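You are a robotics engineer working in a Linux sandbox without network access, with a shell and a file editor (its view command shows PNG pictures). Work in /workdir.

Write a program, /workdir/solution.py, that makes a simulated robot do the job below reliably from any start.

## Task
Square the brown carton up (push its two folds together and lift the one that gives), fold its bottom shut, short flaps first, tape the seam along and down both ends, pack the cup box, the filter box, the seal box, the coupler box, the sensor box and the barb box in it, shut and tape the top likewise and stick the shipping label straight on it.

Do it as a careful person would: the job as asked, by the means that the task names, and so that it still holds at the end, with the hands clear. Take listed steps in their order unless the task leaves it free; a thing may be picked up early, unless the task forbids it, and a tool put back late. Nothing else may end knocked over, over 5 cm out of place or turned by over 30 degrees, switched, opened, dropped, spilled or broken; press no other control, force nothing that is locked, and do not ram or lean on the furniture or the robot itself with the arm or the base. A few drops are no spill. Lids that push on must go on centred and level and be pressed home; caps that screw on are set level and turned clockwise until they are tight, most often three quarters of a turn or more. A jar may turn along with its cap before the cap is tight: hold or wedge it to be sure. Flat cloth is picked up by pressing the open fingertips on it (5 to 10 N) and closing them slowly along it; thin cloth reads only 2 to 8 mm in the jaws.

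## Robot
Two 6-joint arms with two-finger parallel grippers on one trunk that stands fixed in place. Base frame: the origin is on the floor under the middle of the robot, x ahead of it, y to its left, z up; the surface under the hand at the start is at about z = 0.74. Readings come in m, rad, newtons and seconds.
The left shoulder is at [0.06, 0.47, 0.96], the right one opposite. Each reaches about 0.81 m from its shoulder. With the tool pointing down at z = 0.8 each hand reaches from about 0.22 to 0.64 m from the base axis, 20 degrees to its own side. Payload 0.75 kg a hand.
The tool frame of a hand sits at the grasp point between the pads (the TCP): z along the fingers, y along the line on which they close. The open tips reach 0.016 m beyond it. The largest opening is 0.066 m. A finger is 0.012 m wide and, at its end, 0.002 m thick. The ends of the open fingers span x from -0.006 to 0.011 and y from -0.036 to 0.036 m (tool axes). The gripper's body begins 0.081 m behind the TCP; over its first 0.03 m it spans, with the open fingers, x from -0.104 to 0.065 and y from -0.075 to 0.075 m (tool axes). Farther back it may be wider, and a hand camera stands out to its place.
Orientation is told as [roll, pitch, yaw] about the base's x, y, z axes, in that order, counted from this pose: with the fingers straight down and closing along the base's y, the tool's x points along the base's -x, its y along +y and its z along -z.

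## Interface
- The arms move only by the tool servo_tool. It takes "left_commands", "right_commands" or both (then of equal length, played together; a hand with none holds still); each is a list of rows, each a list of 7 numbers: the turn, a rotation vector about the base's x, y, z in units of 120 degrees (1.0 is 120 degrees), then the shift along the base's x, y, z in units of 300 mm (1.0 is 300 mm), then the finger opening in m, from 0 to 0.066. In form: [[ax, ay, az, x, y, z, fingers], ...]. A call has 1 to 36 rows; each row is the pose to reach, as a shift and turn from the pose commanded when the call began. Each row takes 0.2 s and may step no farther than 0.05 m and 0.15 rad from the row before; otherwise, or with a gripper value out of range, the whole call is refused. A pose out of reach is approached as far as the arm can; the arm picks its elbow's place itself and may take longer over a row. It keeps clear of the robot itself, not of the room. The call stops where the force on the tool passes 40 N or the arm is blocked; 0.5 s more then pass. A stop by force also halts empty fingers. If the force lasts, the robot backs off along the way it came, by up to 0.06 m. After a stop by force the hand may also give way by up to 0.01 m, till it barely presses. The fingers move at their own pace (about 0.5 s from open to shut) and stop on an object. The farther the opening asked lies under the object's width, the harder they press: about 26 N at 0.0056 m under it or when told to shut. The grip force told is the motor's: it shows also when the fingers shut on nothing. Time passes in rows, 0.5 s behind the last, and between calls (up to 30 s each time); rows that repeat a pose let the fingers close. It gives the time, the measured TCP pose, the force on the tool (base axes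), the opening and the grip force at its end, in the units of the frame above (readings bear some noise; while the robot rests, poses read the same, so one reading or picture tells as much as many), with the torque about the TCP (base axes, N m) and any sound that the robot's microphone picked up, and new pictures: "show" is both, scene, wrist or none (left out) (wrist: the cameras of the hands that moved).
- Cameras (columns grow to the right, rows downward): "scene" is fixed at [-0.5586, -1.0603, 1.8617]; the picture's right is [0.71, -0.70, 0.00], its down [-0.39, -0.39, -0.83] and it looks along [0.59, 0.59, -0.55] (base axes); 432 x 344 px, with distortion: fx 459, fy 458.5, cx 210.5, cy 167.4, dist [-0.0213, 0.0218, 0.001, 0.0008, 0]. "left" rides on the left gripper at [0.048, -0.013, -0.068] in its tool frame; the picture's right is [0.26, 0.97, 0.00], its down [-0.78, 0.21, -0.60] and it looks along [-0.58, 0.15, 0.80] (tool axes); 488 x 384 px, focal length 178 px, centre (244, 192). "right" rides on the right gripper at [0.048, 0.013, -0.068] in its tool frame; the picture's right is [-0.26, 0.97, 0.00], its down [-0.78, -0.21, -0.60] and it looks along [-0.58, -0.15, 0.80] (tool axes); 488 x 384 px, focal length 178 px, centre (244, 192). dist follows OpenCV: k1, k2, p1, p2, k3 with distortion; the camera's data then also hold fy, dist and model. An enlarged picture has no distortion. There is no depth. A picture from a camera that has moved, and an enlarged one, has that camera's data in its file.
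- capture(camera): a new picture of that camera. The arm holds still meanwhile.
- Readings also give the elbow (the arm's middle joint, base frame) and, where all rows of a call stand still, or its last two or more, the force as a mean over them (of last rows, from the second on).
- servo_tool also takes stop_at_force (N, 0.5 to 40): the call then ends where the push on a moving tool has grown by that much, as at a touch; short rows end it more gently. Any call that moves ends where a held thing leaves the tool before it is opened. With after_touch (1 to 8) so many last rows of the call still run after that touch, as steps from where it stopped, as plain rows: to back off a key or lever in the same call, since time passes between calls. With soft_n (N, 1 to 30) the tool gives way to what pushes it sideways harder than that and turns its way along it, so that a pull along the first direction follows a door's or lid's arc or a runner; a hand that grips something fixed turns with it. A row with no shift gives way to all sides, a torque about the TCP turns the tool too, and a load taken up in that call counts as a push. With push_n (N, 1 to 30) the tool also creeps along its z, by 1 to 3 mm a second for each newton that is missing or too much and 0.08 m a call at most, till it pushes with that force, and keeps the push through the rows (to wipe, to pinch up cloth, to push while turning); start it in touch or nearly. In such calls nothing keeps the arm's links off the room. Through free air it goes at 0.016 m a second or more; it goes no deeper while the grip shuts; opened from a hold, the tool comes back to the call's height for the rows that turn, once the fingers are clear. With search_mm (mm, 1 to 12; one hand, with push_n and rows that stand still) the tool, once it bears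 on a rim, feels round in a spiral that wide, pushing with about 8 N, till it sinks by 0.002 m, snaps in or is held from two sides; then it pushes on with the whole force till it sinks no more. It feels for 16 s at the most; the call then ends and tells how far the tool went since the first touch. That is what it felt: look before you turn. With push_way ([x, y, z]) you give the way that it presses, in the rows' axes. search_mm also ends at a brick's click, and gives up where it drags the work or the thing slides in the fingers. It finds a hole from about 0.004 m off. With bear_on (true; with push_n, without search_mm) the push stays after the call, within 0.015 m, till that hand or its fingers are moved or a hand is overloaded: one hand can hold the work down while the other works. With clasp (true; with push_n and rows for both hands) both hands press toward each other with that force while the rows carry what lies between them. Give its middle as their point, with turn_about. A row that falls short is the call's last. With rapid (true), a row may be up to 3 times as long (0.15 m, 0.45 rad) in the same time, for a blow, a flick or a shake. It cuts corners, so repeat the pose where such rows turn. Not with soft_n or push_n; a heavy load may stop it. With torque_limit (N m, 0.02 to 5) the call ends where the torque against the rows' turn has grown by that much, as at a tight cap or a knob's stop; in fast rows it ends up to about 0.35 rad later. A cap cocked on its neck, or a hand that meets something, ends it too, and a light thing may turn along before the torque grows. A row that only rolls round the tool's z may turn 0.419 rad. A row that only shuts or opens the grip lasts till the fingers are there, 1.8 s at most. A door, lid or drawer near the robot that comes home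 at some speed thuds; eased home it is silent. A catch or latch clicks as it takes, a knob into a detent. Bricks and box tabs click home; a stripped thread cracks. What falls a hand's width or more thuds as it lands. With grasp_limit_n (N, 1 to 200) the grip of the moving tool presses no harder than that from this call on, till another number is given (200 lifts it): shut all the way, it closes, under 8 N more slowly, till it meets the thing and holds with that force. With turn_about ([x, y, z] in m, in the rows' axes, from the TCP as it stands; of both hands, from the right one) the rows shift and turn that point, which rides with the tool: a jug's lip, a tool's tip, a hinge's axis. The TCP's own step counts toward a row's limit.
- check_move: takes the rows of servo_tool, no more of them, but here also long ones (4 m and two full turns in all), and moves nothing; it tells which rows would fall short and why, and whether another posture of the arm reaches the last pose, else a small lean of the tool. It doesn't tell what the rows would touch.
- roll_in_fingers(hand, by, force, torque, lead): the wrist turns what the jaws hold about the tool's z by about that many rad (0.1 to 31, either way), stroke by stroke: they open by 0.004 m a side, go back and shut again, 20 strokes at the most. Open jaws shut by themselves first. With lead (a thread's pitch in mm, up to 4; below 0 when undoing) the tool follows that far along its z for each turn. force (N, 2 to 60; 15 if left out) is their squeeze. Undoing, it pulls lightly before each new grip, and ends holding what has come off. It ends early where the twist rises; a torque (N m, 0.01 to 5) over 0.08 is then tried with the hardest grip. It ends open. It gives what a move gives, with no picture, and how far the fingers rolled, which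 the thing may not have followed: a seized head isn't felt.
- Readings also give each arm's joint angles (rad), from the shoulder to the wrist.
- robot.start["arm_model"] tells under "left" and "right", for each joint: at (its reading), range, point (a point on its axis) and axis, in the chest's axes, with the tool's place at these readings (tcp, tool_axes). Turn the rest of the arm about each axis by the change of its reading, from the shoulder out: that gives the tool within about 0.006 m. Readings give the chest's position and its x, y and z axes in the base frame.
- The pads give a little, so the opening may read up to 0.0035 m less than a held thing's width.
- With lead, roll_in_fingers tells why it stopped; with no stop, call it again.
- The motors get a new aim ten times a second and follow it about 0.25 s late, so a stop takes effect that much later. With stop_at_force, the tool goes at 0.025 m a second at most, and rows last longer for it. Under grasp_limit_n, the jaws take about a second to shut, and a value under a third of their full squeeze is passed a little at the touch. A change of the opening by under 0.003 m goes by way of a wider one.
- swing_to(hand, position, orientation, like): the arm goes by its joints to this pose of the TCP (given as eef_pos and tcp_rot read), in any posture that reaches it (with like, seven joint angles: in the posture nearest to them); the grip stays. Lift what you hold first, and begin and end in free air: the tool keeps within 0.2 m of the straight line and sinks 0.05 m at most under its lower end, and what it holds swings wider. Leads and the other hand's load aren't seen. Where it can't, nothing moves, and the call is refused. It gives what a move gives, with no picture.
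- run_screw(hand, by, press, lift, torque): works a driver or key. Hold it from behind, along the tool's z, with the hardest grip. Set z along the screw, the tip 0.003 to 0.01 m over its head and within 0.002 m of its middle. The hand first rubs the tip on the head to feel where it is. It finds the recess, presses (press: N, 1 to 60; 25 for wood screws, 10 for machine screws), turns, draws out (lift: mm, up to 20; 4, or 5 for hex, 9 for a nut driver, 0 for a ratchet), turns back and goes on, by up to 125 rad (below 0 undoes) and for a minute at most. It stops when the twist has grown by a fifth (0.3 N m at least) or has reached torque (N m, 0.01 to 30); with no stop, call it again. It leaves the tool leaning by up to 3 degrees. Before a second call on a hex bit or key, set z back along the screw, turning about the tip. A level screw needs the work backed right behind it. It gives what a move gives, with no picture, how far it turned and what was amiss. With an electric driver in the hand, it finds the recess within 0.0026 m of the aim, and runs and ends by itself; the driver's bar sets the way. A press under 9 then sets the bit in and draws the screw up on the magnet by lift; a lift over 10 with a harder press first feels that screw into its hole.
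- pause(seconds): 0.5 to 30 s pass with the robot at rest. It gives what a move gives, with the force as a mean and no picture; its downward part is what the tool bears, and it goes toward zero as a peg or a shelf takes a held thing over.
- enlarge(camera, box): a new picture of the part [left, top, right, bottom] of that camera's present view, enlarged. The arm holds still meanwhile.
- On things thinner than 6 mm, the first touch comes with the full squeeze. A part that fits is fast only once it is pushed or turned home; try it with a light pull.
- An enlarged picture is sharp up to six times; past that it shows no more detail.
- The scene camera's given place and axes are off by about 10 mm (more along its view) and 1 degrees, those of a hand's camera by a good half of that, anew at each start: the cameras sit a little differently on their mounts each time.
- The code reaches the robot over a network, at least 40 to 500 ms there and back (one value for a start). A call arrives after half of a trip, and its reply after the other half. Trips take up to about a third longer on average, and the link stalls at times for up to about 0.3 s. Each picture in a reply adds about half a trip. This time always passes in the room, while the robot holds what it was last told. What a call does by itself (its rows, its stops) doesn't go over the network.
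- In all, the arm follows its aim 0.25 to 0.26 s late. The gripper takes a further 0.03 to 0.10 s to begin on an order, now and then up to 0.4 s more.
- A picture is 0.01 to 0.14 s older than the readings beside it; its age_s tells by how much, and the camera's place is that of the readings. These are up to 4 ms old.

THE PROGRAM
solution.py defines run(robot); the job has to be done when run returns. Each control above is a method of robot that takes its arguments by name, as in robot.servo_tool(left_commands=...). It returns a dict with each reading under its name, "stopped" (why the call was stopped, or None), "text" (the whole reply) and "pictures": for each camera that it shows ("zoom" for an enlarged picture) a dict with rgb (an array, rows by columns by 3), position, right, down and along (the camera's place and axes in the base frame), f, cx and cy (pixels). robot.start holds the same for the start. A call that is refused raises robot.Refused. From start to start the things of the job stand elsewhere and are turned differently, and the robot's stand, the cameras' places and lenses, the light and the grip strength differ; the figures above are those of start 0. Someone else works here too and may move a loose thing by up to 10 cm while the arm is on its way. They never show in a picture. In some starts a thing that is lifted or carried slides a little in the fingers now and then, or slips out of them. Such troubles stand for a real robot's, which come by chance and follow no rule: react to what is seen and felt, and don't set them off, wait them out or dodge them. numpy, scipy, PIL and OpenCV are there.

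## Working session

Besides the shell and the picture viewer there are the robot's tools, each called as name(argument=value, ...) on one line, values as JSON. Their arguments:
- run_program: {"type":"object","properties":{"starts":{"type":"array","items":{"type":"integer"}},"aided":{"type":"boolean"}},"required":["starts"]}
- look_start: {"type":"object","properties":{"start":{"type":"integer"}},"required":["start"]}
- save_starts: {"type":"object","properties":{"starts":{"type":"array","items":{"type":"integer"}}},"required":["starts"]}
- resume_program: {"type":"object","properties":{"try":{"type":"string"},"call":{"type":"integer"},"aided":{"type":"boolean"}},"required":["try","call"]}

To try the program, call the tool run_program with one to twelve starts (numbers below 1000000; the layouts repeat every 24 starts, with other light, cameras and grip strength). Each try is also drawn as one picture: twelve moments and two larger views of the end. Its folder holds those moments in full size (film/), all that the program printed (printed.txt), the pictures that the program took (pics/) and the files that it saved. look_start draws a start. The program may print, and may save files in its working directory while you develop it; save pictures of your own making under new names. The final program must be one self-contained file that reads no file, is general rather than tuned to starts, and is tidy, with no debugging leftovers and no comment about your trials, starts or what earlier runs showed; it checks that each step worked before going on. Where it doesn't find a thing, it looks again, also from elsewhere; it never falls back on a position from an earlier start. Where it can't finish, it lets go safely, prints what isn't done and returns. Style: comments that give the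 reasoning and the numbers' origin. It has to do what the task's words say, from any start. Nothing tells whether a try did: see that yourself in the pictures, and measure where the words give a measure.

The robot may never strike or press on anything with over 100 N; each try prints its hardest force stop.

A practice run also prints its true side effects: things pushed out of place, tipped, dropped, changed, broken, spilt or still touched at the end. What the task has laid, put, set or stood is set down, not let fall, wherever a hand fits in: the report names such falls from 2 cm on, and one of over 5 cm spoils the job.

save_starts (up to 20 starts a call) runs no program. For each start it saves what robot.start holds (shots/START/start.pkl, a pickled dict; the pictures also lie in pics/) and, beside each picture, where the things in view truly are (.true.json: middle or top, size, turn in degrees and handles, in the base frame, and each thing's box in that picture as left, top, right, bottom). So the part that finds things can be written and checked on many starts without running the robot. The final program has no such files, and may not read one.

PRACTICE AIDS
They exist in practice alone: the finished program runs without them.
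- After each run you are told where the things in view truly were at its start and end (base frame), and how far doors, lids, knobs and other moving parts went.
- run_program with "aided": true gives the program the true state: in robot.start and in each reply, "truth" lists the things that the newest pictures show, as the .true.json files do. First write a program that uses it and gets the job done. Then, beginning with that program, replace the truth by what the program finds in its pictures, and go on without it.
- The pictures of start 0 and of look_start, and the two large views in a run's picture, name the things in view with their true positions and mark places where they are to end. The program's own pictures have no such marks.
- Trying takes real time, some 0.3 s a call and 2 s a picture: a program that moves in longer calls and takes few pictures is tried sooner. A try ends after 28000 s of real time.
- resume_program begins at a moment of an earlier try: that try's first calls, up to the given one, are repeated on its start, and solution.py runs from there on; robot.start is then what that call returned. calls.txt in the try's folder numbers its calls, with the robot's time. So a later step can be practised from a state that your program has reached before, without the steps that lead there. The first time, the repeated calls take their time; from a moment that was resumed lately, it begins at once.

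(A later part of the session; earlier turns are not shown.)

View /tmp/m.png

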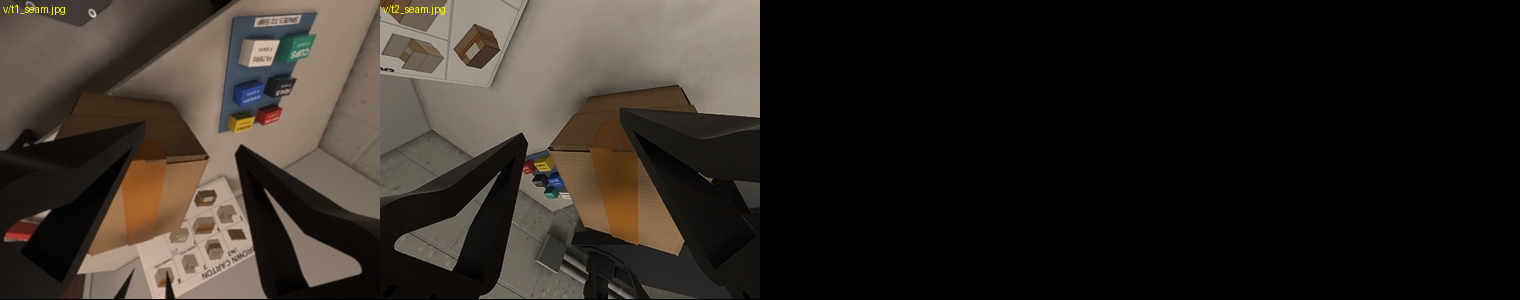

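```bash
cd /workdir && wc -l src/*.py dev/*.py tools/* && cat src/00_head.py src/10_arm.py
```

```text
    72 src/00_head.py
   301 src/10_arm.py
   102 src/20_calib.py
   117 src/30_vision.py
   145 src/40_things.py
   779 src/50_job.py
     1 dev/cfg.py
    18 dev/collect.py
    27 dev/dev.py
   126 dev/run.py
    79 tools/ba.py
     4 tools/build.sh
    52 tools/design.py
   130 tools/dry.py
    27 tools/fit.py
    36 tools/fit2.py
    25 tools/fric.py
    16 tools/fric2.py
    25 tools/fric3.py
     2 tools/l.sh
     3 tools/last.sh
    12 tools/lay.py
    19 tools/load.py
    14 tools/mont.py
     4 tools/o.sh
    27 tools/order.py
    13 tools/ortho_all.py
    14 tools/plot.py
    17 tools/reach.py
    12 tools/stiff.py
    16 tools/tcal.py
    47 tools/tcal2.py
    39 tools/tcal3.py
    20 tools/tcal4.py
    39 tools/tcal5.py
    16 tools/tchart.py
    22 tools/tcol.py
    11 tools/tortho.py
    11 tools/tvis.py
  2440 total
"""Squares up, tapes, packs, shuts and labels a carton with two soft-jointed arms.

Lengths are in m and forces in N. Angles are in degrees, but for joint angles (rad).
"""
import itertools
import re
from collections import namedtuple

import cv2
import numpy as np
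from scipy.optimize import minimize
from scipy.spatial.transform import Rotation

# ---------------------------------------------------------------- geometry

EX, EY, UP = np.eye(3)
ZERO = np.zeros(3)
DOWN = np.diag([-1.0, 1.0, -1.0])  # tool axes with the fingers straight down
TABLE = 0.74
ramp = np.interp
norm = np.linalg.norm


def cos(angle):
    return np.cos(np.radians(angle))


def sin(angle):
    return np.sin(np.radians(angle))


def unit(v):
    return np.asarray(v, float) / norm(v, axis=-1, keepdims=True)


def heading(v):
    return np.degrees(np.arctan2(v[1], v[0]))


def spin(axis, rad):
    """Rotation matrix about the coordinate axis with this index."""
    i, j = (axis + 1) % 3, (axis + 2) % 3
    R = np.eye(3)
    R[i, i] = R[j, j] = np.cos(rad)
    R[j, i] = np.sin(rad)
    R[i, j] = -R[j, i]
    return R


def yawed(angle):
    return spin(2, np.radians(angle))


def turned(axis, angle):
    return Rotation.from_rotvec(unit(axis) * np.radians(angle)).as_matrix()


def rotvec(R):
    return Rotation.from_matrix(R).as_rotvec()


def axes(z, x=None, y=None):
    """Tool axes with the fingers along z, and x (or y) as near to the given way as can be."""
    z = unit(z)
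    x = unit(np.cross(np.cross(z, x) if y is None else y, z))
    return np.column_stack([x, np.cross(z, x), z])


class Mishap(Exception):
    """A step did not have its effect."""


# ---------------------------------------------------------------- arms

# Link lengths and joint ranges from robot.start["arm_model"], without its rigid third joint.
# The upper arm is cranked by CRANK; the elbow is kept a little short of straight.
UPPER_ARM, FOREARM, HAND, CRANK = 0.3059, 0.3001, 0.1997, 0.1974
TIPS = 0.016  # from the TCP to the ends of the fingers
LOWEST = np.array([-3.0, -1.75, 0.4, -3.02, -1.79, -3.02])
HIGHEST = np.array([3.0, 1.2, 3.05, 3.02, 2.16, 3.02])
WIDE = 0.066
NARROWEST = {'tape gun': 0.012, 'box': 0.0345}  # an opening under this means that the thing is gone

# How each joint comes to rest off its command, fitted to joint readings: sag per N m of the
# arm's own weight, give per N m of outer load, and a dead band from friction that grows with load.
SAG = np.array([0, 2.8, 3.4, 15, 10, 15]) * 1e-3
GIVE = np.array([15, 5.5, 5.5, 15, 10, 45]) * 1e-3
FRICTION = np.array([4.9, 3.5, 4.5, 2.5, 2.5, 5]) * 1e-3
FRICTION_PER_NM = np.array([0, 1.1, 1, 1, 1, 0]) * 1e-3

# Outermost points of the hand, in tool axes from the fingertips: tips, rail, mounts and wrist.
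HULL = np.array([[0, .036, 0], [0, -.036, 0], [.03, .075, -.097], [.03, -.075, -.097],
                 [-.03, .075, -.097], [-.03, -.075, -.097], [-.105, 0, -.112], [.068, 0, -.09],
                 [.05, 0, -.216], [-.05, 0, -.216], [0, .05, -.216], [0, -.05, -.216]])

# What a hand is to do: the middle of its fingertips, its axes, its opening, the force it exerts.
Pose = namedtuple('Pose', 'p R gap push', defaults=[ZERO])
# The same with joint angles in place of p and R.
Posture = namedtuple('Posture', 'q gap push', defaults=[ZERO])


def shifted(pose, by, **changes):
    return pose._replace(p=pose.p + by, **changes)


def backed(pose, by, **changes):
    """The pose drawn back along the fingers, and pushing no more."""
    return shifted(pose, -by * pose.R[:, 2], push=ZERO, **changes)


def between(a, b, t):
    R = Rotation.from_rotvec(t * rotvec(b.R @ a.R.T)).as_matrix() @ a.R
    return Pose(a.p + t * (b.p - a.p), R, b.gap, a.push + t * (b.push - a.push))


class Arm:
    """Kinematics and state of one arm. Joint angles are true ones: reading plus offset."""

    def __init__(self, name):
        self.name = name
        self.side = 1 if name == 'left' else -1
        self.shoulder = np.array([0.06, 0.47 * self.side, 0.96])
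        self.offset = np.zeros(6)      # of the joints' zeros
        self.mount = np.zeros(6)       # shift and turn of the camera from its given place
        self.grey = np.full(3, 145.0)  # how that camera renders the grey table
        self.point = ZERO              # where the hand or its tool touches, from the fingertips
        self.holds = None
        self.load = (0.0, ZERO)        # weight and middle of what it holds
        self.hull = HULL
        self.slack = np.zeros(6)       # the side of its dead band on which each joint rests
        self.posture = self.pose = self.command = None
        self.reading = self.gap = self.squeeze = None

    def unload(self):
        self.holds, self.point, self.load, self.hull = None, ZERO, (0.0, ZERO), HULL

    def chain(self, q):
        """Fingertips, tool axes, and a point on and the direction of each joint's axis."""
        mirror = -self.side
        waist = spin(2, mirror * q[0])
        elbow = self.shoulder + UPPER_ARM * waist @ spin(1, q[1] + CRANK)[:, 2]
        fore = waist @ spin(1, q[1] + q[2] - np.pi / 2) @ spin(0, mirror * q[3])
        wrist = elbow + FOREARM * fore[:, 0]
        R = fore @ spin(1, q[4] + np.pi / 2) @ spin(2, mirror * q[5])
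        points = np.array([self.shoulder, self.shoulder, elbow, wrist, wrist, wrist])
        ways = np.array([mirror * UP, waist[:, 1], waist[:, 1],
                         mirror * fore[:, 0], fore[:, 1], mirror * R[:, 2]])
        return wrist + (HAND + TIPS) * R[:, 2], R, points, ways

    def now(self):
        """Where the hand has truly got to."""
        return Pose(*self.chain(self.reading + self.offset)[:2], self.gap)

    def solve(self, pose, bend=1):
        """Joint angles for a pose, with the wrist bent this way (1 or -1)."""
        mirror = -self.side
        w = pose.p - (HAND + TIPS) * pose.R[:, 2] - self.shoulder
        reach = min(norm(w), UPPER_ARM + FOREARM - 0.002)
        waist = np.arctan2(w[1], w[0])
        lean = np.arctan2(norm(w[:2]), w[2]) - np.arccos(
            (UPPER_ARM ** 2 + reach ** 2 - FOREARM ** 2) / (2 * UPPER_ARM * reach))
        elbow = np.arccos((reach ** 2 - UPPER_ARM ** 2 - FOREARM ** 2) / (2 * UPPER_ARM * FOREARM))
        W = (spin(2, waist) @ spin(1, lean + elbow - np.pi / 2)).T @ pose.R @ spin(1, -np.pi / 2)
        q = [mirror * waist, lean - CRANK, elbow + CRANK,
             mirror * np.arctan2(bend * W[1, 0], -bend * W[2, 0]),
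             bend * np.arccos(np.clip(W[0, 0], -1, 1)),
             mirror * np.arctan2(bend * W[0, 1], bend * W[0, 2])]
        return self.follow(pose, np.clip((q - self.offset + np.pi) % (2 * np.pi) - np.pi, LOWEST, HIGHEST) + self.offset)

    def follow(self, pose, last):
        """Joint angles for a pose, near the last ones.

        The point that touches counts most (1 mm as much as 3 degrees), so at the end of the reach
        the tool leans instead of falling short. Weak pulls toward the last angles and toward an
        unrolled forearm keep a nearly straight wrist from whirling round.
        """
        q, goal = last, pose.p + pose.R @ self.point
        lowest, highest = LOWEST + self.offset, HIGHEST + self.offset
        for _ in range(30):
            p, R, points, ways = self.chain(q)
            p = p + R @ self.point
            error = np.r_[goal - p, 0.02 * rotvec(pose.R @ R.T), 0.0015 * (last - q), -0.0008 * q[3]]
            slope = np.vstack([np.cross(ways, p - points).T, 0.02 * ways.T, 0.0015 * np.eye(6),
                               0.0008 * np.eye(6)[3]])
            step = np.linalg.lstsq(slope, error, rcond=None)[0]
            free = ~((q <= lowest) & (step < 0) | (q >= highest) & (step > 0))
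            if not free.all():
                step = np.linalg.lstsq(slope * free, error, rcond=None)[0]
            q = np.clip(q + step / max(1, abs(step).max() / 0.2), lowest, highest)
            if abs(step).max() < 2e-3:
                break
        return q

    def rehearse(self, poses, bend):
        """The first joint angles for a run of poses, and how badly the arm would follow the run."""
        first = q = self.solve(poses[0], bend)
        worst = 0.0
        for a, b in zip(poses[:1] + poses, poses):
            parts = 1 + int(max(norm(b.p - a.p) / 0.05, norm(rotvec(b.R @ a.R.T)) / 0.25))
            for i in range(parts):
                pose = between(a, b, (i + 1) / parts)
                q = self.follow(pose, q)
                p, R = self.chain(q)[:2]
                worst = max(worst, norm(p - pose.p) * 10 + norm(rotvec(R @ pose.R.T))
                            + 0.1 * max(0, 0.3 - abs(q[4])))
        return first, worst + 0.002 * abs(first - self.posture.q).sum()

    def entry(self, poses):
        """The posture from which a run of poses is followed best."""
        q, _ = min((self.rehearse(poses, bend) for bend in (1, -1)), key=lambda trial: trial[1])
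        return Posture(q, poses[0].gap)

    def raised(self, q, floor):
        """The posture leaned back at the shoulder till the whole hand is above this height."""
        q = q.copy()
        for _ in range(20):
            p, R = self.chain(q)[:2]
            missing = floor - p[2] - (self.hull @ R[2]).min()
            if missing < 0.001:
                break
            q[1] -= missing / 0.7
        return q

    def aim(self, posture, moved):
        """The TCP pose to command so that the soft joints come to rest in this posture."""
        p, R, points, ways = self.chain(posture.q)
        shoulder, _, elbow, wrist = points[:4]

        def torque(at, force):
            return np.cross(ways, at - points) @ force

        # Weights of the upper arm, the forearm and the hand, on the joints that bear them.
        own = (torque(shoulder + 0.68 * (elbow - shoulder), -7.75 * UP) * [1, 1, 0, 0, 0, 0]
               + torque(elbow + 0.6 * (wrist - elbow), -7.16 * UP) * [1, 1, 1, 0, 0, 0]
               + torque(wrist + R @ [-0.005, 0, 0.09], -6.87 * UP))
        outer = torque(p + R @ self.point, posture.push) + torque(p + R @ self.load[1], self.load[0] * UP)
        self.slack = np.clip(self.slack + moved / 0.002, -1, 1)
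        lead = GIVE * outer - SAG * own + self.slack * (FRICTION + FRICTION_PER_NM * abs(own - outer))
        return backed(Pose(*self.chain(posture.q - self.offset + lead)[:2], posture.gap), TIPS)

    def adopt(self, posture):
        self.posture = posture
        self.pose = Pose(*self.chain(posture.q)[:2], posture.gap, posture.push)


class Rig:
    """Moves the two arms, singly or in step."""

    def __init__(self, robot):
        self.robot = robot
        self.arms = self.left, self.right = Arm('left'), Arm('right')
        self.heard = ''
        self.note(robot.start)
        for arm in self.arms:
            arm.adopt(Posture(arm.reading, WIDE))

    def note(self, reply):
        for arm in self.arms:
            arm.reading = np.delete(reply[arm.name + '_joint angles'], 2)
            arm.gap = reply[arm.name + '_finger_gap']
            arm.squeeze = reply[arm.name + '_grasp_force']
        self.heard += ''.join(line for line in reply['text'].splitlines() if 'heard' in line)
        return reply

    def anchor(self, arm):
        """Rows count from the commanded pose, which no reading tells; a swing makes it known."""
        arm.command = arm.aim(arm.posture, 0.0)
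        self.note(self.robot.swing_to(
            hand=arm.name, position=arm.command.p.tolist(),
            orientation=Rotation.from_matrix(arm.command.R @ DOWN).as_euler('xyz').tolist(),
            like=np.insert(arm.posture.q - arm.offset, 2, 0).tolist()))

    def play(self, tracks, rest=0):
        """Plays equally long lists of postures, with more in between where they lie far apart."""
        rows = []
        for goals in zip(*tracks.values()):
            parts = 1
            for arm, goal in zip(tracks, goals):
                (p0, R0), (p1, R1) = arm.chain(arm.posture.q)[:2], arm.chain(goal.q)[:2]
                parts = max(parts, int(np.ceil(max(
                    norm(p1 - p0) / 0.034 + norm(goal.push - arm.posture.push) / 3,
                    norm(rotvec(R1 @ R0.T)) / 0.115, abs(goal.q - arm.posture.q).max() / 0.14))))
            for share in np.arange(1, parts + 1) / parts:
                rows.append([])
                for arm, goal in zip(tracks, goals):
                    q, _, push = (a + share * (b - a) for a, b in zip(arm.posture, goal))
                    rows[-1].append(arm.aim(Posture(q, goal.gap, push), (goal.q - arm.posture.q) / parts))
            for arm, goal in zip(tracks, goals):
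                arm.adopt(goal)
        rows += rows[-1:] * rest
        while rows:
            rows = self.send(list(tracks), rows)

    def send(self, arms, rows):
        """Sends as many rows as one call takes, in steps that it allows. Returns those left."""
        sent, last = [], [arm.command for arm in arms]
        while rows and len(sent) < 36:
            parts = np.ceil(max(max(norm(b.p - a.p) / 0.048, norm(rotvec(b.R @ a.R.T)) / 0.145)
                                for a, b in zip(last, rows[0])))
            last = rows.pop(0) if parts <= 1 else [between(a, b, 1 / parts) for a, b in zip(last, rows[0])]
            sent.append(last)
        stopped = self.note(self.robot.servo_tool(**{arm.name + '_commands': [
            np.r_[rotvec(pose.R @ arm.command.R.T) / np.radians(120), (pose.p - arm.command.p) / 0.3,
                  np.clip(pose.gap, 0, WIDE)].tolist() for pose in track]
            for arm, track in zip(arms, zip(*sent))}))['stopped']
        for arm, pose in zip(arms, last):  # after a stop, rows count from the measured pose
            arm.command = backed(Pose(*arm.chain(arm.reading)[:2], pose.gap), TIPS) if stopped else pose
        lost = [arm.holds for arm in self.arms if arm.holds and arm.gap < NARROWEST[arm.holds]]
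        # The robot also stops when something that the fingers merely touched slides off them.
        if stopped and 'left the tool' in stopped and not lost:
            return sent[int(re.search(r'row (\d+)', stopped).group(1)) - 1:] + rows
        if stopped or lost:
            for arm in arms:
                arm.adopt(Posture(arm.reading + arm.offset, arm.command.gap))
            raise Mishap('the %s slipped out' % lost[0] if lost else stopped)
        return rows

    def move(self, paths, step=0.03, rest=0):
        """Moves hands in straight lines through their poses, by at most step in a row."""
        paths = {arm: [arm.pose] + ([path] if isinstance(path, Pose) else list(path))
                 for arm, path in paths.items()}
        tracks = {arm: [arm.posture] for arm in paths}
        for k in range(1, max(map(len, paths.values()))):
            legs = {arm: (path + path[-1:] * k)[k - 1:k + 1] for arm, path in paths.items()}
            parts = 1 + int(max(max(norm(b.p - a.p), 0.12 * norm(rotvec(b.R @ a.R.T)))
                                for a, b in legs.values()) / step)
            for arm, (a, b) in legs.items():
                for i in range(parts):
                    pose = between(a, b, (i + 1) / parts)
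                    tracks[arm].append(Posture(arm.follow(pose, tracks[arm][-1].q), pose.gap, pose.push))
        self.play({arm: track[1:] for arm, track in tracks.items()}, rest)
        for arm, path in paths.items():
            arm.pose = path[-1]

    def grip(self, arms, gap):
        self.move({arm: arm.pose._replace(gap=gap) for arm in arms}, rest=3)

    def travel(self, goals, floor):
        """Takes arms to postures by their joints, keeping the hands above a height on the way."""
        parts = 1 + int(max(abs(goal.q - arm.posture.q).max() for arm, goal in goals.items()) / 0.13)
        tracks = {}
        for arm, goal in goals.items():
            way = [arm.raised(q, floor) for q in np.linspace(arm.posture.q, goal.q, parts + 1)]
            tracks[arm] = [Posture(way[0], arm.posture.gap)] + [Posture(q, goal.gap) for q in way[1:]] + [goal]
        self.play(tracks)

    def approach(self, paths, floor):
        """Travels to the first pose of each path, in the posture that suits the whole path."""
        self.travel({arm: arm.entry(path) for arm, path in paths.items()}, floor)
        for arm, path in paths.items():
            arm.pose = path[0]

    def glide(self, arm, via, path):
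        """Like approach, but with the fingertips led through given points in close quarters."""
        q, goal = arm.posture.q, arm.entry(path)
        corners = np.array([arm.pose.p, *via, path[0].p])
        lengths = np.r_[0, np.cumsum(norm(np.diff(corners, axis=0), axis=1))]
        parts = 1 + int(max(lengths[-1] / 0.018, abs(goal.q - q).max() / 0.13))
        track = []
        for share in np.arange(1, parts) / parts:
            point = [ramp(share * lengths[-1], lengths, values) for values in corners.T]
            q = arm.posture.q + share * (goal.q - arm.posture.q)
            for _ in range(5):
                p, _, points, ways = arm.chain(q)
                q[:3] += np.linalg.lstsq(np.cross(ways, p - points)[:3].T, point - p, rcond=0.05)[0]
            track.append(Posture(q, goal.gap))
        self.play({arm: track + [goal]})
        arm.pose = path[0]

    def look(self, arms):
        return [View(arm, self.robot.capture(camera=arm.name)['pictures'][arm.name]) for arm in arms]
```

```bash
cd /workdir && cat src/20_calib.py src/30_vision.py
```

```text
# ---------------------------------------------------------------- cameras

# Corners of a finger, in tool axes from its tip's inner face, with a small margin.
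FINGER = np.array([[-.008, -.002, .002], [.012, -.002, .002], [-.008, .005, .002], [.012, .005, .002],
                   [-.024, -.002, -.1], [.02, -.002, -.08], [-.024, .055, -.1], [.02, .05, -.075]])

# Postures that spread every joint over its range while the poster and the table stay in sight.
# They suit both arms, which mirror each other, and keep each hand high on its own side.
CALIBRATION = np.array([
    [.8, .2, 1.1, 0, 1.8, .8], [-.3, .3, 2, 1.5, 1.2, .4], [.7, .4, 1.4, 2.7, -.4, -1.4],
    [.6, .4, 1.7, 2.8, .3, .2], [.7, .6, .9, 2.5, -1.4, 1], [1, -.1, 2.1, 1.7, -.4, 1.2],
    [.6, .4, 1.8, -.4, -.3, 2.5], [-.3, .2, 2, -1.8, -1.1, 1.7], [.4, .4, 1.5, -2, -.9, 1.4],
    [.7, 0, 2, -.5, .2, 1.5], [1.1, -.1, 2.2, -1.7, 1, .3], [.9, .2, 2.1, -1.7, .9, -.8],
    [.2, .3, 1.6, -2, -.9, -2.4], [1.1, 0, 1.7, 2.5, -1.1, -2.7], [.3, -.1, 1.6, -.1, 1.4, .3]])
# What is to be expected of the six joint offsets (rad) and the camera's shift (m) and turn (rad).
DOUBT = np.array([.035, .012, .012, .045, .045, .045] + [.004] * 3 + [.005] * 3)


class View:
    """A picture from a hand's camera."""

    def __init__(self, arm, picture):
        self.arm, self.reading, self.rgb = arm, arm.reading, picture['rgb']
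        self.f, self.centre = picture['f'], np.array([picture['cx'], picture['cy']]) - 0.5
        p, R = arm.chain(self.reading)[:2]
        self.seat = R.T @ (picture['position'] - p)
        self.seat_axes = R.T @ np.column_stack([picture[way] for way in ('right', 'down', 'along')])
        self.locate()
        p, R = arm.now()[:2]
        self.clear = np.ones(self.rgb.shape[:2], np.uint8)  # where the fingers hide nothing
        for side in (1, -1):
            corners = self.project(p + (FINGER + [0, arm.gap / 2, 0]) * [1, side, 1] @ R.T)
            cv2.fillConvexPoly(self.clear, cv2.convexHull(corners.astype(np.int32)), 0)

    def locate(self):
        arm = self.arm
        p, R = arm.chain(self.reading + arm.offset)[:2]
        self.origin = p + R @ (self.seat + arm.mount[:3])
        self.axes = R @ Rotation.from_rotvec(arm.mount[3:]).as_matrix() @ self.seat_axes

    def project(self, points):
        seen = (points - self.origin) @ self.axes
        return self.centre + self.f * seen[..., :2] / np.maximum(seen[..., 2:], 0.004)


def features(view):
    """Rays (in camera axes) to the distinct spots of a picture, and their RootSIFT descriptors."""
    grey = cv2.cvtColor(view.rgb, cv2.COLOR_RGB2GRAY)
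    grey = cv2.convertScaleAbs(grey, alpha=220 / np.percentile(grey, 98))
    spots, looks = cv2.SIFT_create(800, contrastThreshold=0.025).detectAndCompute(
        grey, cv2.erode(view.clear, np.ones((15, 15))))
    if len(spots) < 2:
        return np.tile(UP, (2, 1)), np.zeros((2, 128))
    # SIFT doubles the picture, which shifts its spots by a quarter of a pixel.
    across = (np.array([spot.pt for spot in spots]) - 0.25 - view.centre) / view.f
    return unit(np.c_[across, np.ones(len(spots))]), np.sqrt(looks / looks.sum(1, keepdims=True))


def calibrate(arms, views):
    """Sets the joint offsets and camera mounts so that all rays to one and the same spot meet.

    The shoulders' known places and the links' lengths give the frame and the scale.
    Returns the largest doubt (rad) that is left in a joint offset.
    """
    found = [features(view) for view in views]
    matches = []
    for i, (rays, looks) in enumerate(found):
        for j, (other_rays, other_looks) in enumerate(found[:i]):
            distance = 1 - looks @ other_looks.T
            best = distance.argmin(1)
            nearest, second = np.partition(distance, 1, axis=1)[:, :2].T
            good = (nearest < 0.6 * second) & (distance.argmin(0)[best] == np.arange(len(best)))
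            matches += [(i, j, rays[k], other_rays[best[k]]) for k in np.flatnonzero(good)]
    if len(matches) < 200:
        return np.inf
    i, j, rays, other_rays = map(np.array, zip(*matches))

    def misses(x):
        for arm, values in zip(arms, x.reshape(2, 12) * DOUBT):
            arm.offset, arm.mount = values[:6], values[6:]
        for view in views:
            view.locate()
        origins, turns = np.array([v.origin for v in views]), np.array([v.axes for v in views])
        a, b = np.einsum('nij,nj->ni', turns[i], rays), np.einsum('nij,nj->ni', turns[j], other_rays)
        base = origins[i] - origins[j]
        across_a, across_b = np.cross(base, a), np.cross(base, b)
        return views[0].f * (across_a * b).sum(1) / np.sqrt((across_a ** 2 + across_b ** 2).sum(1))

    x = np.zeros(24)
    for tolerance in np.geomspace(12, 0.5, 16):  # in pixels; false matches drop out as it narrows
        miss = misses(x)
        slope = np.column_stack([misses(x + nudge) - miss for nudge in 1e-3 * np.eye(24)]) / 1e-3
        step = np.zeros(24)
        for _ in range(4):
            weight = 1 / (tolerance * (1 + ((miss + slope @ step) / tolerance) ** 2)) ** 2
            normal = slope.T * weight @ slope + np.eye(24)
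            step = -np.linalg.solve(normal, slope.T * weight @ miss + x)
        x += step
    misses(x)
    return (np.sqrt(np.diag(np.linalg.inv(normal))).reshape(2, 12) * DOUBT)[:, :5].max()


# ---------------------------------------------------------------- finding things

# Hue (degrees in the plane of red less green and green less blue), and the saturations between
# which a pixel goes from not having the colour to having it.
HUES = {'card': (49, .02, .085), 'tape': (47, .13, .19), 'red': (3, .08, .2), 'yellow': (77, .1, .2),
        'green': (170, .09, .15), 'blue': (249, .15, .22)}
BOXES = {'cup': 'green', 'filter': 'white', 'seal': 'black', 'coupler': 'blue', 'sensor': 'red',
         'barb': 'yellow'}


def grey_of(views):
    """The typical colour of what is bright and pale, mostly the table."""
    pixels = np.concatenate([view.rgb[view.clear > 0][::17] for view in views]).astype(float)
    return np.median(pixels[(pixels.min(1) > 0.7 * pixels.max(1)) & (pixels.max(1) > 80)], axis=0)


def evidence(view, colour):
    """For each pixel: how far it has the colour, times its say; and its say."""
    rgb = view.rgb
    if colour in BOXES.values():  # lettering is no hole in a thing: wipe it out
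        rgb = cv2.morphologyEx(rgb, cv2.MORPH_CLOSE if colour in ('white', 'yellow') else cv2.MORPH_OPEN,
                               np.ones((3, 3)))
    r, g, b = cv2.split(((rgb + 1.0) / view.arm.grey).astype(np.float32))
    light = (r + g + b) / 3
    chroma = (r - g + 1j * (g - b)) / (3 * light + 0.03)
    say = view.clear
    if colour == 'black':
        has = ramp(light, [.28, .48], [1, 0]) * ramp(abs(chroma), [.05, .11], [1, 0])
    elif colour == 'white':
        has = ramp(light, [.7, 1.5], [0, 1]) * ramp(abs(chroma), [.04, .09], [1, 0])
    else:
        hue, faint, full = HUES[colour]
        chroma = chroma * np.exp(-1j * np.radians(hue))
        has = ramp(chroma.real, [faint, full], [0, 1]) * ramp(abs(np.angle(chroma, deg=True)), [16, 28], [1, 0])
        has = has * ramp(light, [.12, .2], [0, 1])
        coloured = ramp(abs(chroma), [.1, .16], [0, 1]) * ramp(light, [.12, .2], [0, 1])
        # Dark grey has little say, as it may be an arm in front of the thing.
        say = say * np.maximum.reduce([has, coloured, ramp(light, [.3, .6], [.05, 1])])
    return np.dstack([has * say, say]).astype(np.float32)


def contrast(faces, views, maps):
    """How much more of a colour lies within the outline of these faces than in a rim round it."""
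    sums = np.zeros((2, 2))
    for view, layers in zip(views, maps):
        outlines = [view.project(face) for face in faces]
        corners = np.concatenate(outlines)
        low = np.maximum(corners.min(0) - 6, 0).astype(int)
        high = np.clip(corners.max(0) + 7, low, layers.shape[1::-1]).astype(int)
        part = layers[low[1]:high[1], low[0]:high[0]]
        if part.size:
            inside = np.zeros(part.shape[:2], np.uint8)
            for outline in outlines:
                cv2.fillConvexPoly(inside, ((outline - low) * 16).astype(np.int32), 1, cv2.LINE_8, 4)
            rim = cv2.dilate(inside, np.ones((9, 9), np.uint8)) - inside
            for total, mask in zip(sums, (inside, rim)):
                total += np.array(cv2.mean(part, mask)[:2]) * cv2.countNonZero(mask)
    # The constants count against a place of which hardly anything is seen.
    return sums[0, 0] / (sums[0, 1] + 60) - (sums[1, 0] + 20) / (sums[1, 1] + 20)


def find(views, colour, shape, guess, pitch, span=0):
    """Fits the outline of shape(*values) to a colour. Returns the values and their contrast.

    The best few points of a grid of this pitch, which reaches span either way, are refined.
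    """
    maps = [evidence(view, colour) for view in views]
    guess, pitch = np.array(guess, float), np.array(pitch, float)

    def misfit(x):
        return -contrast(shape(*(guess + x * pitch)), views, maps)

    def refine(x, size):
        simplex = np.vstack([x, x + size * np.eye(len(x))])
        return minimize(misfit, x, method='Nelder-Mead',
                        options={'initial_simplex': simplex, 'xatol': abs(size) / 20, 'fatol': 1}).x

    counts = np.round(span / pitch).astype(int)
    grid = np.array(list(itertools.product(*(range(-n, n + 1) for n in counts))), float)
    best = min((refine(x, 0.7) for x in sorted(grid, key=misfit)[:4]), key=misfit)
    best = refine(refine(best, -0.5), 0.2)
    return guess + best * pitch, -misfit(best)


def table_edge(views):
    """The table's near edge as (x at y = 0, slope): the line with the darker floor all along it."""
    y = np.linspace(-0.5, 0.6, 56)

    def step(line):
        points = np.c_[line[0] + line[1] * y, y, np.full_like(y, TABLE)]
        ratios = []
        for view in views:
            u, v = view.project(np.array([points - 0.008 * EX, points + 0.008 * EX])).round().astype(int).T
            seen = ((u >= 0) & (u < view.clear.shape[1]) & (v >= 0) & (v < view.clear.shape[0])).all(1)
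            u, v = u[seen], v[seen]
            light = view.rgb[v, u].sum(2)[view.clear[v, u].all(1)] + 60.0
            ratios += list(np.clip(light[:, 1] / light[:, 0] - 1, -0.3, 0.3))
        return sum(ratios) / (len(ratios) + 20)

    return max(itertools.product(np.arange(0.17, 0.48, 0.005), np.arange(-0.2, 0.21, 0.02)), key=step)


def prism(outline, low, high):
    """The faces of an upright prism."""
    top, bottom = (np.c_[outline, np.full(len(outline), z)] for z in (high, low))
    return [top] + [np.array([top[i - 1], top[i], bottom[i], bottom[i - 1]]) for i in range(len(top))]


def oblong(length, width):
    return np.array([[1, 1], [-1, 1], [-1, -1], [1, -1]]) * [length / 2, width / 2]


def placed(faces, x, y, yaw):
    R = yawed(yaw)
    return [face @ R.T + [x, y, 0] for face in faces]
```

```bash
cd /workdir && cat src/40_things.py
```

```text
# ---------------------------------------------------------------- the things of the job

# The carton: half its length and width between the walls' middles, half the card's thickness,
# and a flap's length. The short flaps hinge a little below the rim, to lie under the long ones.
HALF_LENGTH, HALF_WIDTH, SKIN, FLAP, SHORT_DROP = 0.1115, 0.0815, 0.002, 0.08, 0.0055
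END = HALF_LENGTH + SKIN
UPRIGHT = TABLE + 0.096          # height of the rim when it stands on its shut bottom
UPSIDE_DOWN = UPRIGHT + 0.0805   # and when it stands on its open top flaps

BOX = np.array([0.056, 0.04, 0.035])
BOARD = TABLE + 0.008
LABEL_LENGTH, LABEL_WIDTH, FEEDER = 0.114, 0.076, TABLE + 0.075

# The tape gun, from the middle of its roller: x toward the nose, y toward the blade's side,
# z up as it lies. It is held by the front of its handle, near its centre of gravity.
ROLLER, GUN_LEVEL, GUN_WEIGHT = 0.012, TABLE + 0.029, 3.45
GUN_GRIP, GUN_MIDDLE, GUN_ROLL = np.array([[-.183, .034, -.01], [-.125, .045, 0], [-.107, .058, 0]])
GUN_HUB = np.array([-.13, .058, .0235])  # the part of it that the hand's camera sees
GUN_IN_HAND = np.diag([1.0, -1.0, -1.0])
RING = np.c_[cos(np.arange(0, 360, 10)), sin(np.arange(0, 360, 10))]
GUN_RED = (prism(oblong(0.13, 0.021) + [-0.2325, 0.034], -0.013, 0.013)
           + prism(0.037 * RING + GUN_ROLL[:2], 0, 0.0235)[:1])
GUN_HULL = np.array([[x, y, z] for x, y in ((.012, -.012), (.012, .03), (-.107, .115), (-.3, .034))
                     for z in (-.029, .029)])


class Stand:
    """Where the carton stands.

    s runs along the seam toward the left arm, n across it away from the robot, z up from the rim.
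    A flap's angle is 0 when it stands straight up and 90 when it is shut.
    """

    def __init__(self, x, y, azimuth, rim):
        self.spot, self.rim = np.array([x, y, azimuth]), rim
        self.s = yawed(azimuth)[:, 0]
        self.n = np.cross(self.s, UP)

    def way(self, s, n, z=0.0):
        return s * self.s + n * self.n + z * UP

    def at(self, s, n, z=0.0):
        return np.r_[self.spot[:2], self.rim] + self.way(s, n, z)

    def local(self, point):
        return (point - self.at(0, 0)) @ np.column_stack([self.s, self.n, UP])

    def toward(self, spot, t):
        return Stand(*(self.spot + t * (spot - self.spot)), self.rim)

    def leaning(self, to_s, to_n, x):
        """Tool axes that point down with the wrist leaning by these angles along s and n."""
        return axes(-self.way(sin(to_s) / cos(to_s), sin(to_n) / cos(to_n), 1), x)

    def on_short(self, end, angle, out, off=0.0, n=0.0):
        """A point this far out from the crease of a short flap, and off its outer side."""
        return self.at(end * (HALF_LENGTH - out * sin(angle) + off * cos(angle)), n,
                       out * cos(angle) + off * sin(angle) - SHORT_DROP)

    def on_long(self, side, angle, out, off=0.0, s=0.0):
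        return self.at(s, side * (HALF_WIDTH - out * sin(angle) + off * cos(angle)),
                       out * cos(angle) + off * sin(angle))

    def faces(self, short, long):
        faces = placed(prism(oblong(2 * END, 2 * (HALF_WIDTH + SKIN)), TABLE, self.rim), *self.spot)
        corners = ((0, 1), (0, -1), (FLAP, -1), (FLAP, 1))
        for k in (1, -1):
            faces.append(np.array([self.on_short(k, short, out, 0, i * (HALF_WIDTH - SKIN)) for out, i in corners]))
            faces.append(np.array([self.on_long(k, long, out, 0, i * HALF_LENGTH) for out, i in corners]))
        return faces


def sleeve(x, y, azimuth, shear):
    """The carton lying on its front wall, whose middle is given; the end walls rise by shear."""
    lying = Stand(x, y, azimuth, TABLE + SKIN)
    rise = 2 * HALF_WIDTH * lying.way(-cos(shear), 0, sin(shear)) + 2 * SKIN * UP
    folds = [lying.at(END, 0), lying.at(END, 0) + rise, lying.at(-END, 0) + rise, lying.at(-END, 0)]
    half = (UPSIDE_DOWN + FLAP - TABLE) / 2 * lying.n
    return [np.array([a + half, a - half, b - half, b + half]) for a, b in zip(folds, folds[1:] + folds)]


def small_box(x, y, yaw, size=BOX, foot=BOARD):
    return placed(prism(oblong(*size[:2]), foot, foot + size[2]), x, y, yaw)


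def lying_gun(x, y, yaw):
    """The gun's red parts; x and y are those of the place where it is gripped."""
    return placed([face + [-GUN_GRIP[0], -GUN_GRIP[1], GUN_LEVEL] for face in GUN_RED], x, y, yaw)


def seated_gun(forward, deeper, droop, pry):
    """The roller's place and the gun's axes in the hand.

    The hub has slid by forward and deeper, the nose has sunk by droop, and the handle has pried
    the fingers apart by turning between them.
    """
    G = turned(EY, -droop) @ GUN_IN_HAND
    roller = GUN_IN_HAND @ (GUN_HUB - GUN_GRIP) + [forward, 0, deeper] - G @ GUN_HUB
    return yawed(pry) @ roller, yawed(pry) @ G


def gun_seat(view, hand, seat):
    """Measures how the gun sits in the hand, from its hub and the end of its handle."""
    *slid, droop, pry = seat
    view.clear = np.uint8(np.indices(view.clear.shape)[0] < 0.55 * len(view.clear))

    def held(points, *values):
        roller, G = seated_gun(*values, pry)
        return hand.p + (roller + points @ G.T) @ hand.R.T

    for _ in range(2):
        slid, quality = find([view], 'red', lambda *v: [held(face, *v, droop) for face in GUN_RED],
                             slid, [.005, .005], .015)
        # Glare can whiten the handle, so its end is the first sharp step in colour along it.
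        a, b = view.project(held(np.array([[-.22, .034, .013], [-.5, .034, .013]]), *slid, 0))
        line = np.clip(np.linspace(a, b, int(norm(b - a))), 0, np.array(view.clear.shape[::-1]) - 1)
        u, v = line.round().astype(int).T
        colours = cv2.blur(view.rgb.astype(float), (5, 1))[v, u]
        steps = norm(colours[2:] - colours[:-2], axis=1)
        first = np.argmax(steps >= min(20, steps.max()))
        end = v[first + 1 + steps[first:first + 5].argmax()]
        droop = min(np.arange(-30, 45, 0.25), key=lambda angle: abs(
            view.project(held(np.array([-.296, .034, .012]), *slid, angle))[1] - end))
    if quality < 0.6 or abs(droop) > 20:
        raise Mishap('the tape gun has shifted in the fingers')
    return *slid, droop, pry


def taped(view, carton):
    """Whether the seam differs in tint from the card beside it, all along this arm's half of it."""
    side = view.arm.side
    stations = ([(side * s, SKIN) for s in np.arange(0, 0.101, 0.0125)]
                + [(side * END, z) for z in (-0.012, -0.022, -0.032)])
    points = np.array([[carton.at(s, n, z) for n in (-.009, .009, -.05, .05)] for s, z in stations])
    u, v = np.clip(view.project(points), 0, np.array(view.clear.shape[::-1]) - 1).round().astype(int).T
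    tint = np.log(cv2.blur(view.rgb + 4.0, (5, 3))[v, u])
    difference = (tint[:2] - tint[2:]).mean(0).std(1)
    print('   tape', (100 * difference).round().astype(int), view.clear[v, u].mean().round(2))
    return (difference > 0.025).all()


def flat_label(x, y, yaw, height=FEEDER):
    return placed(prism(oblong(LABEL_LENGTH, LABEL_WIDTH), 0, height)[:1], x, y, yaw)
```

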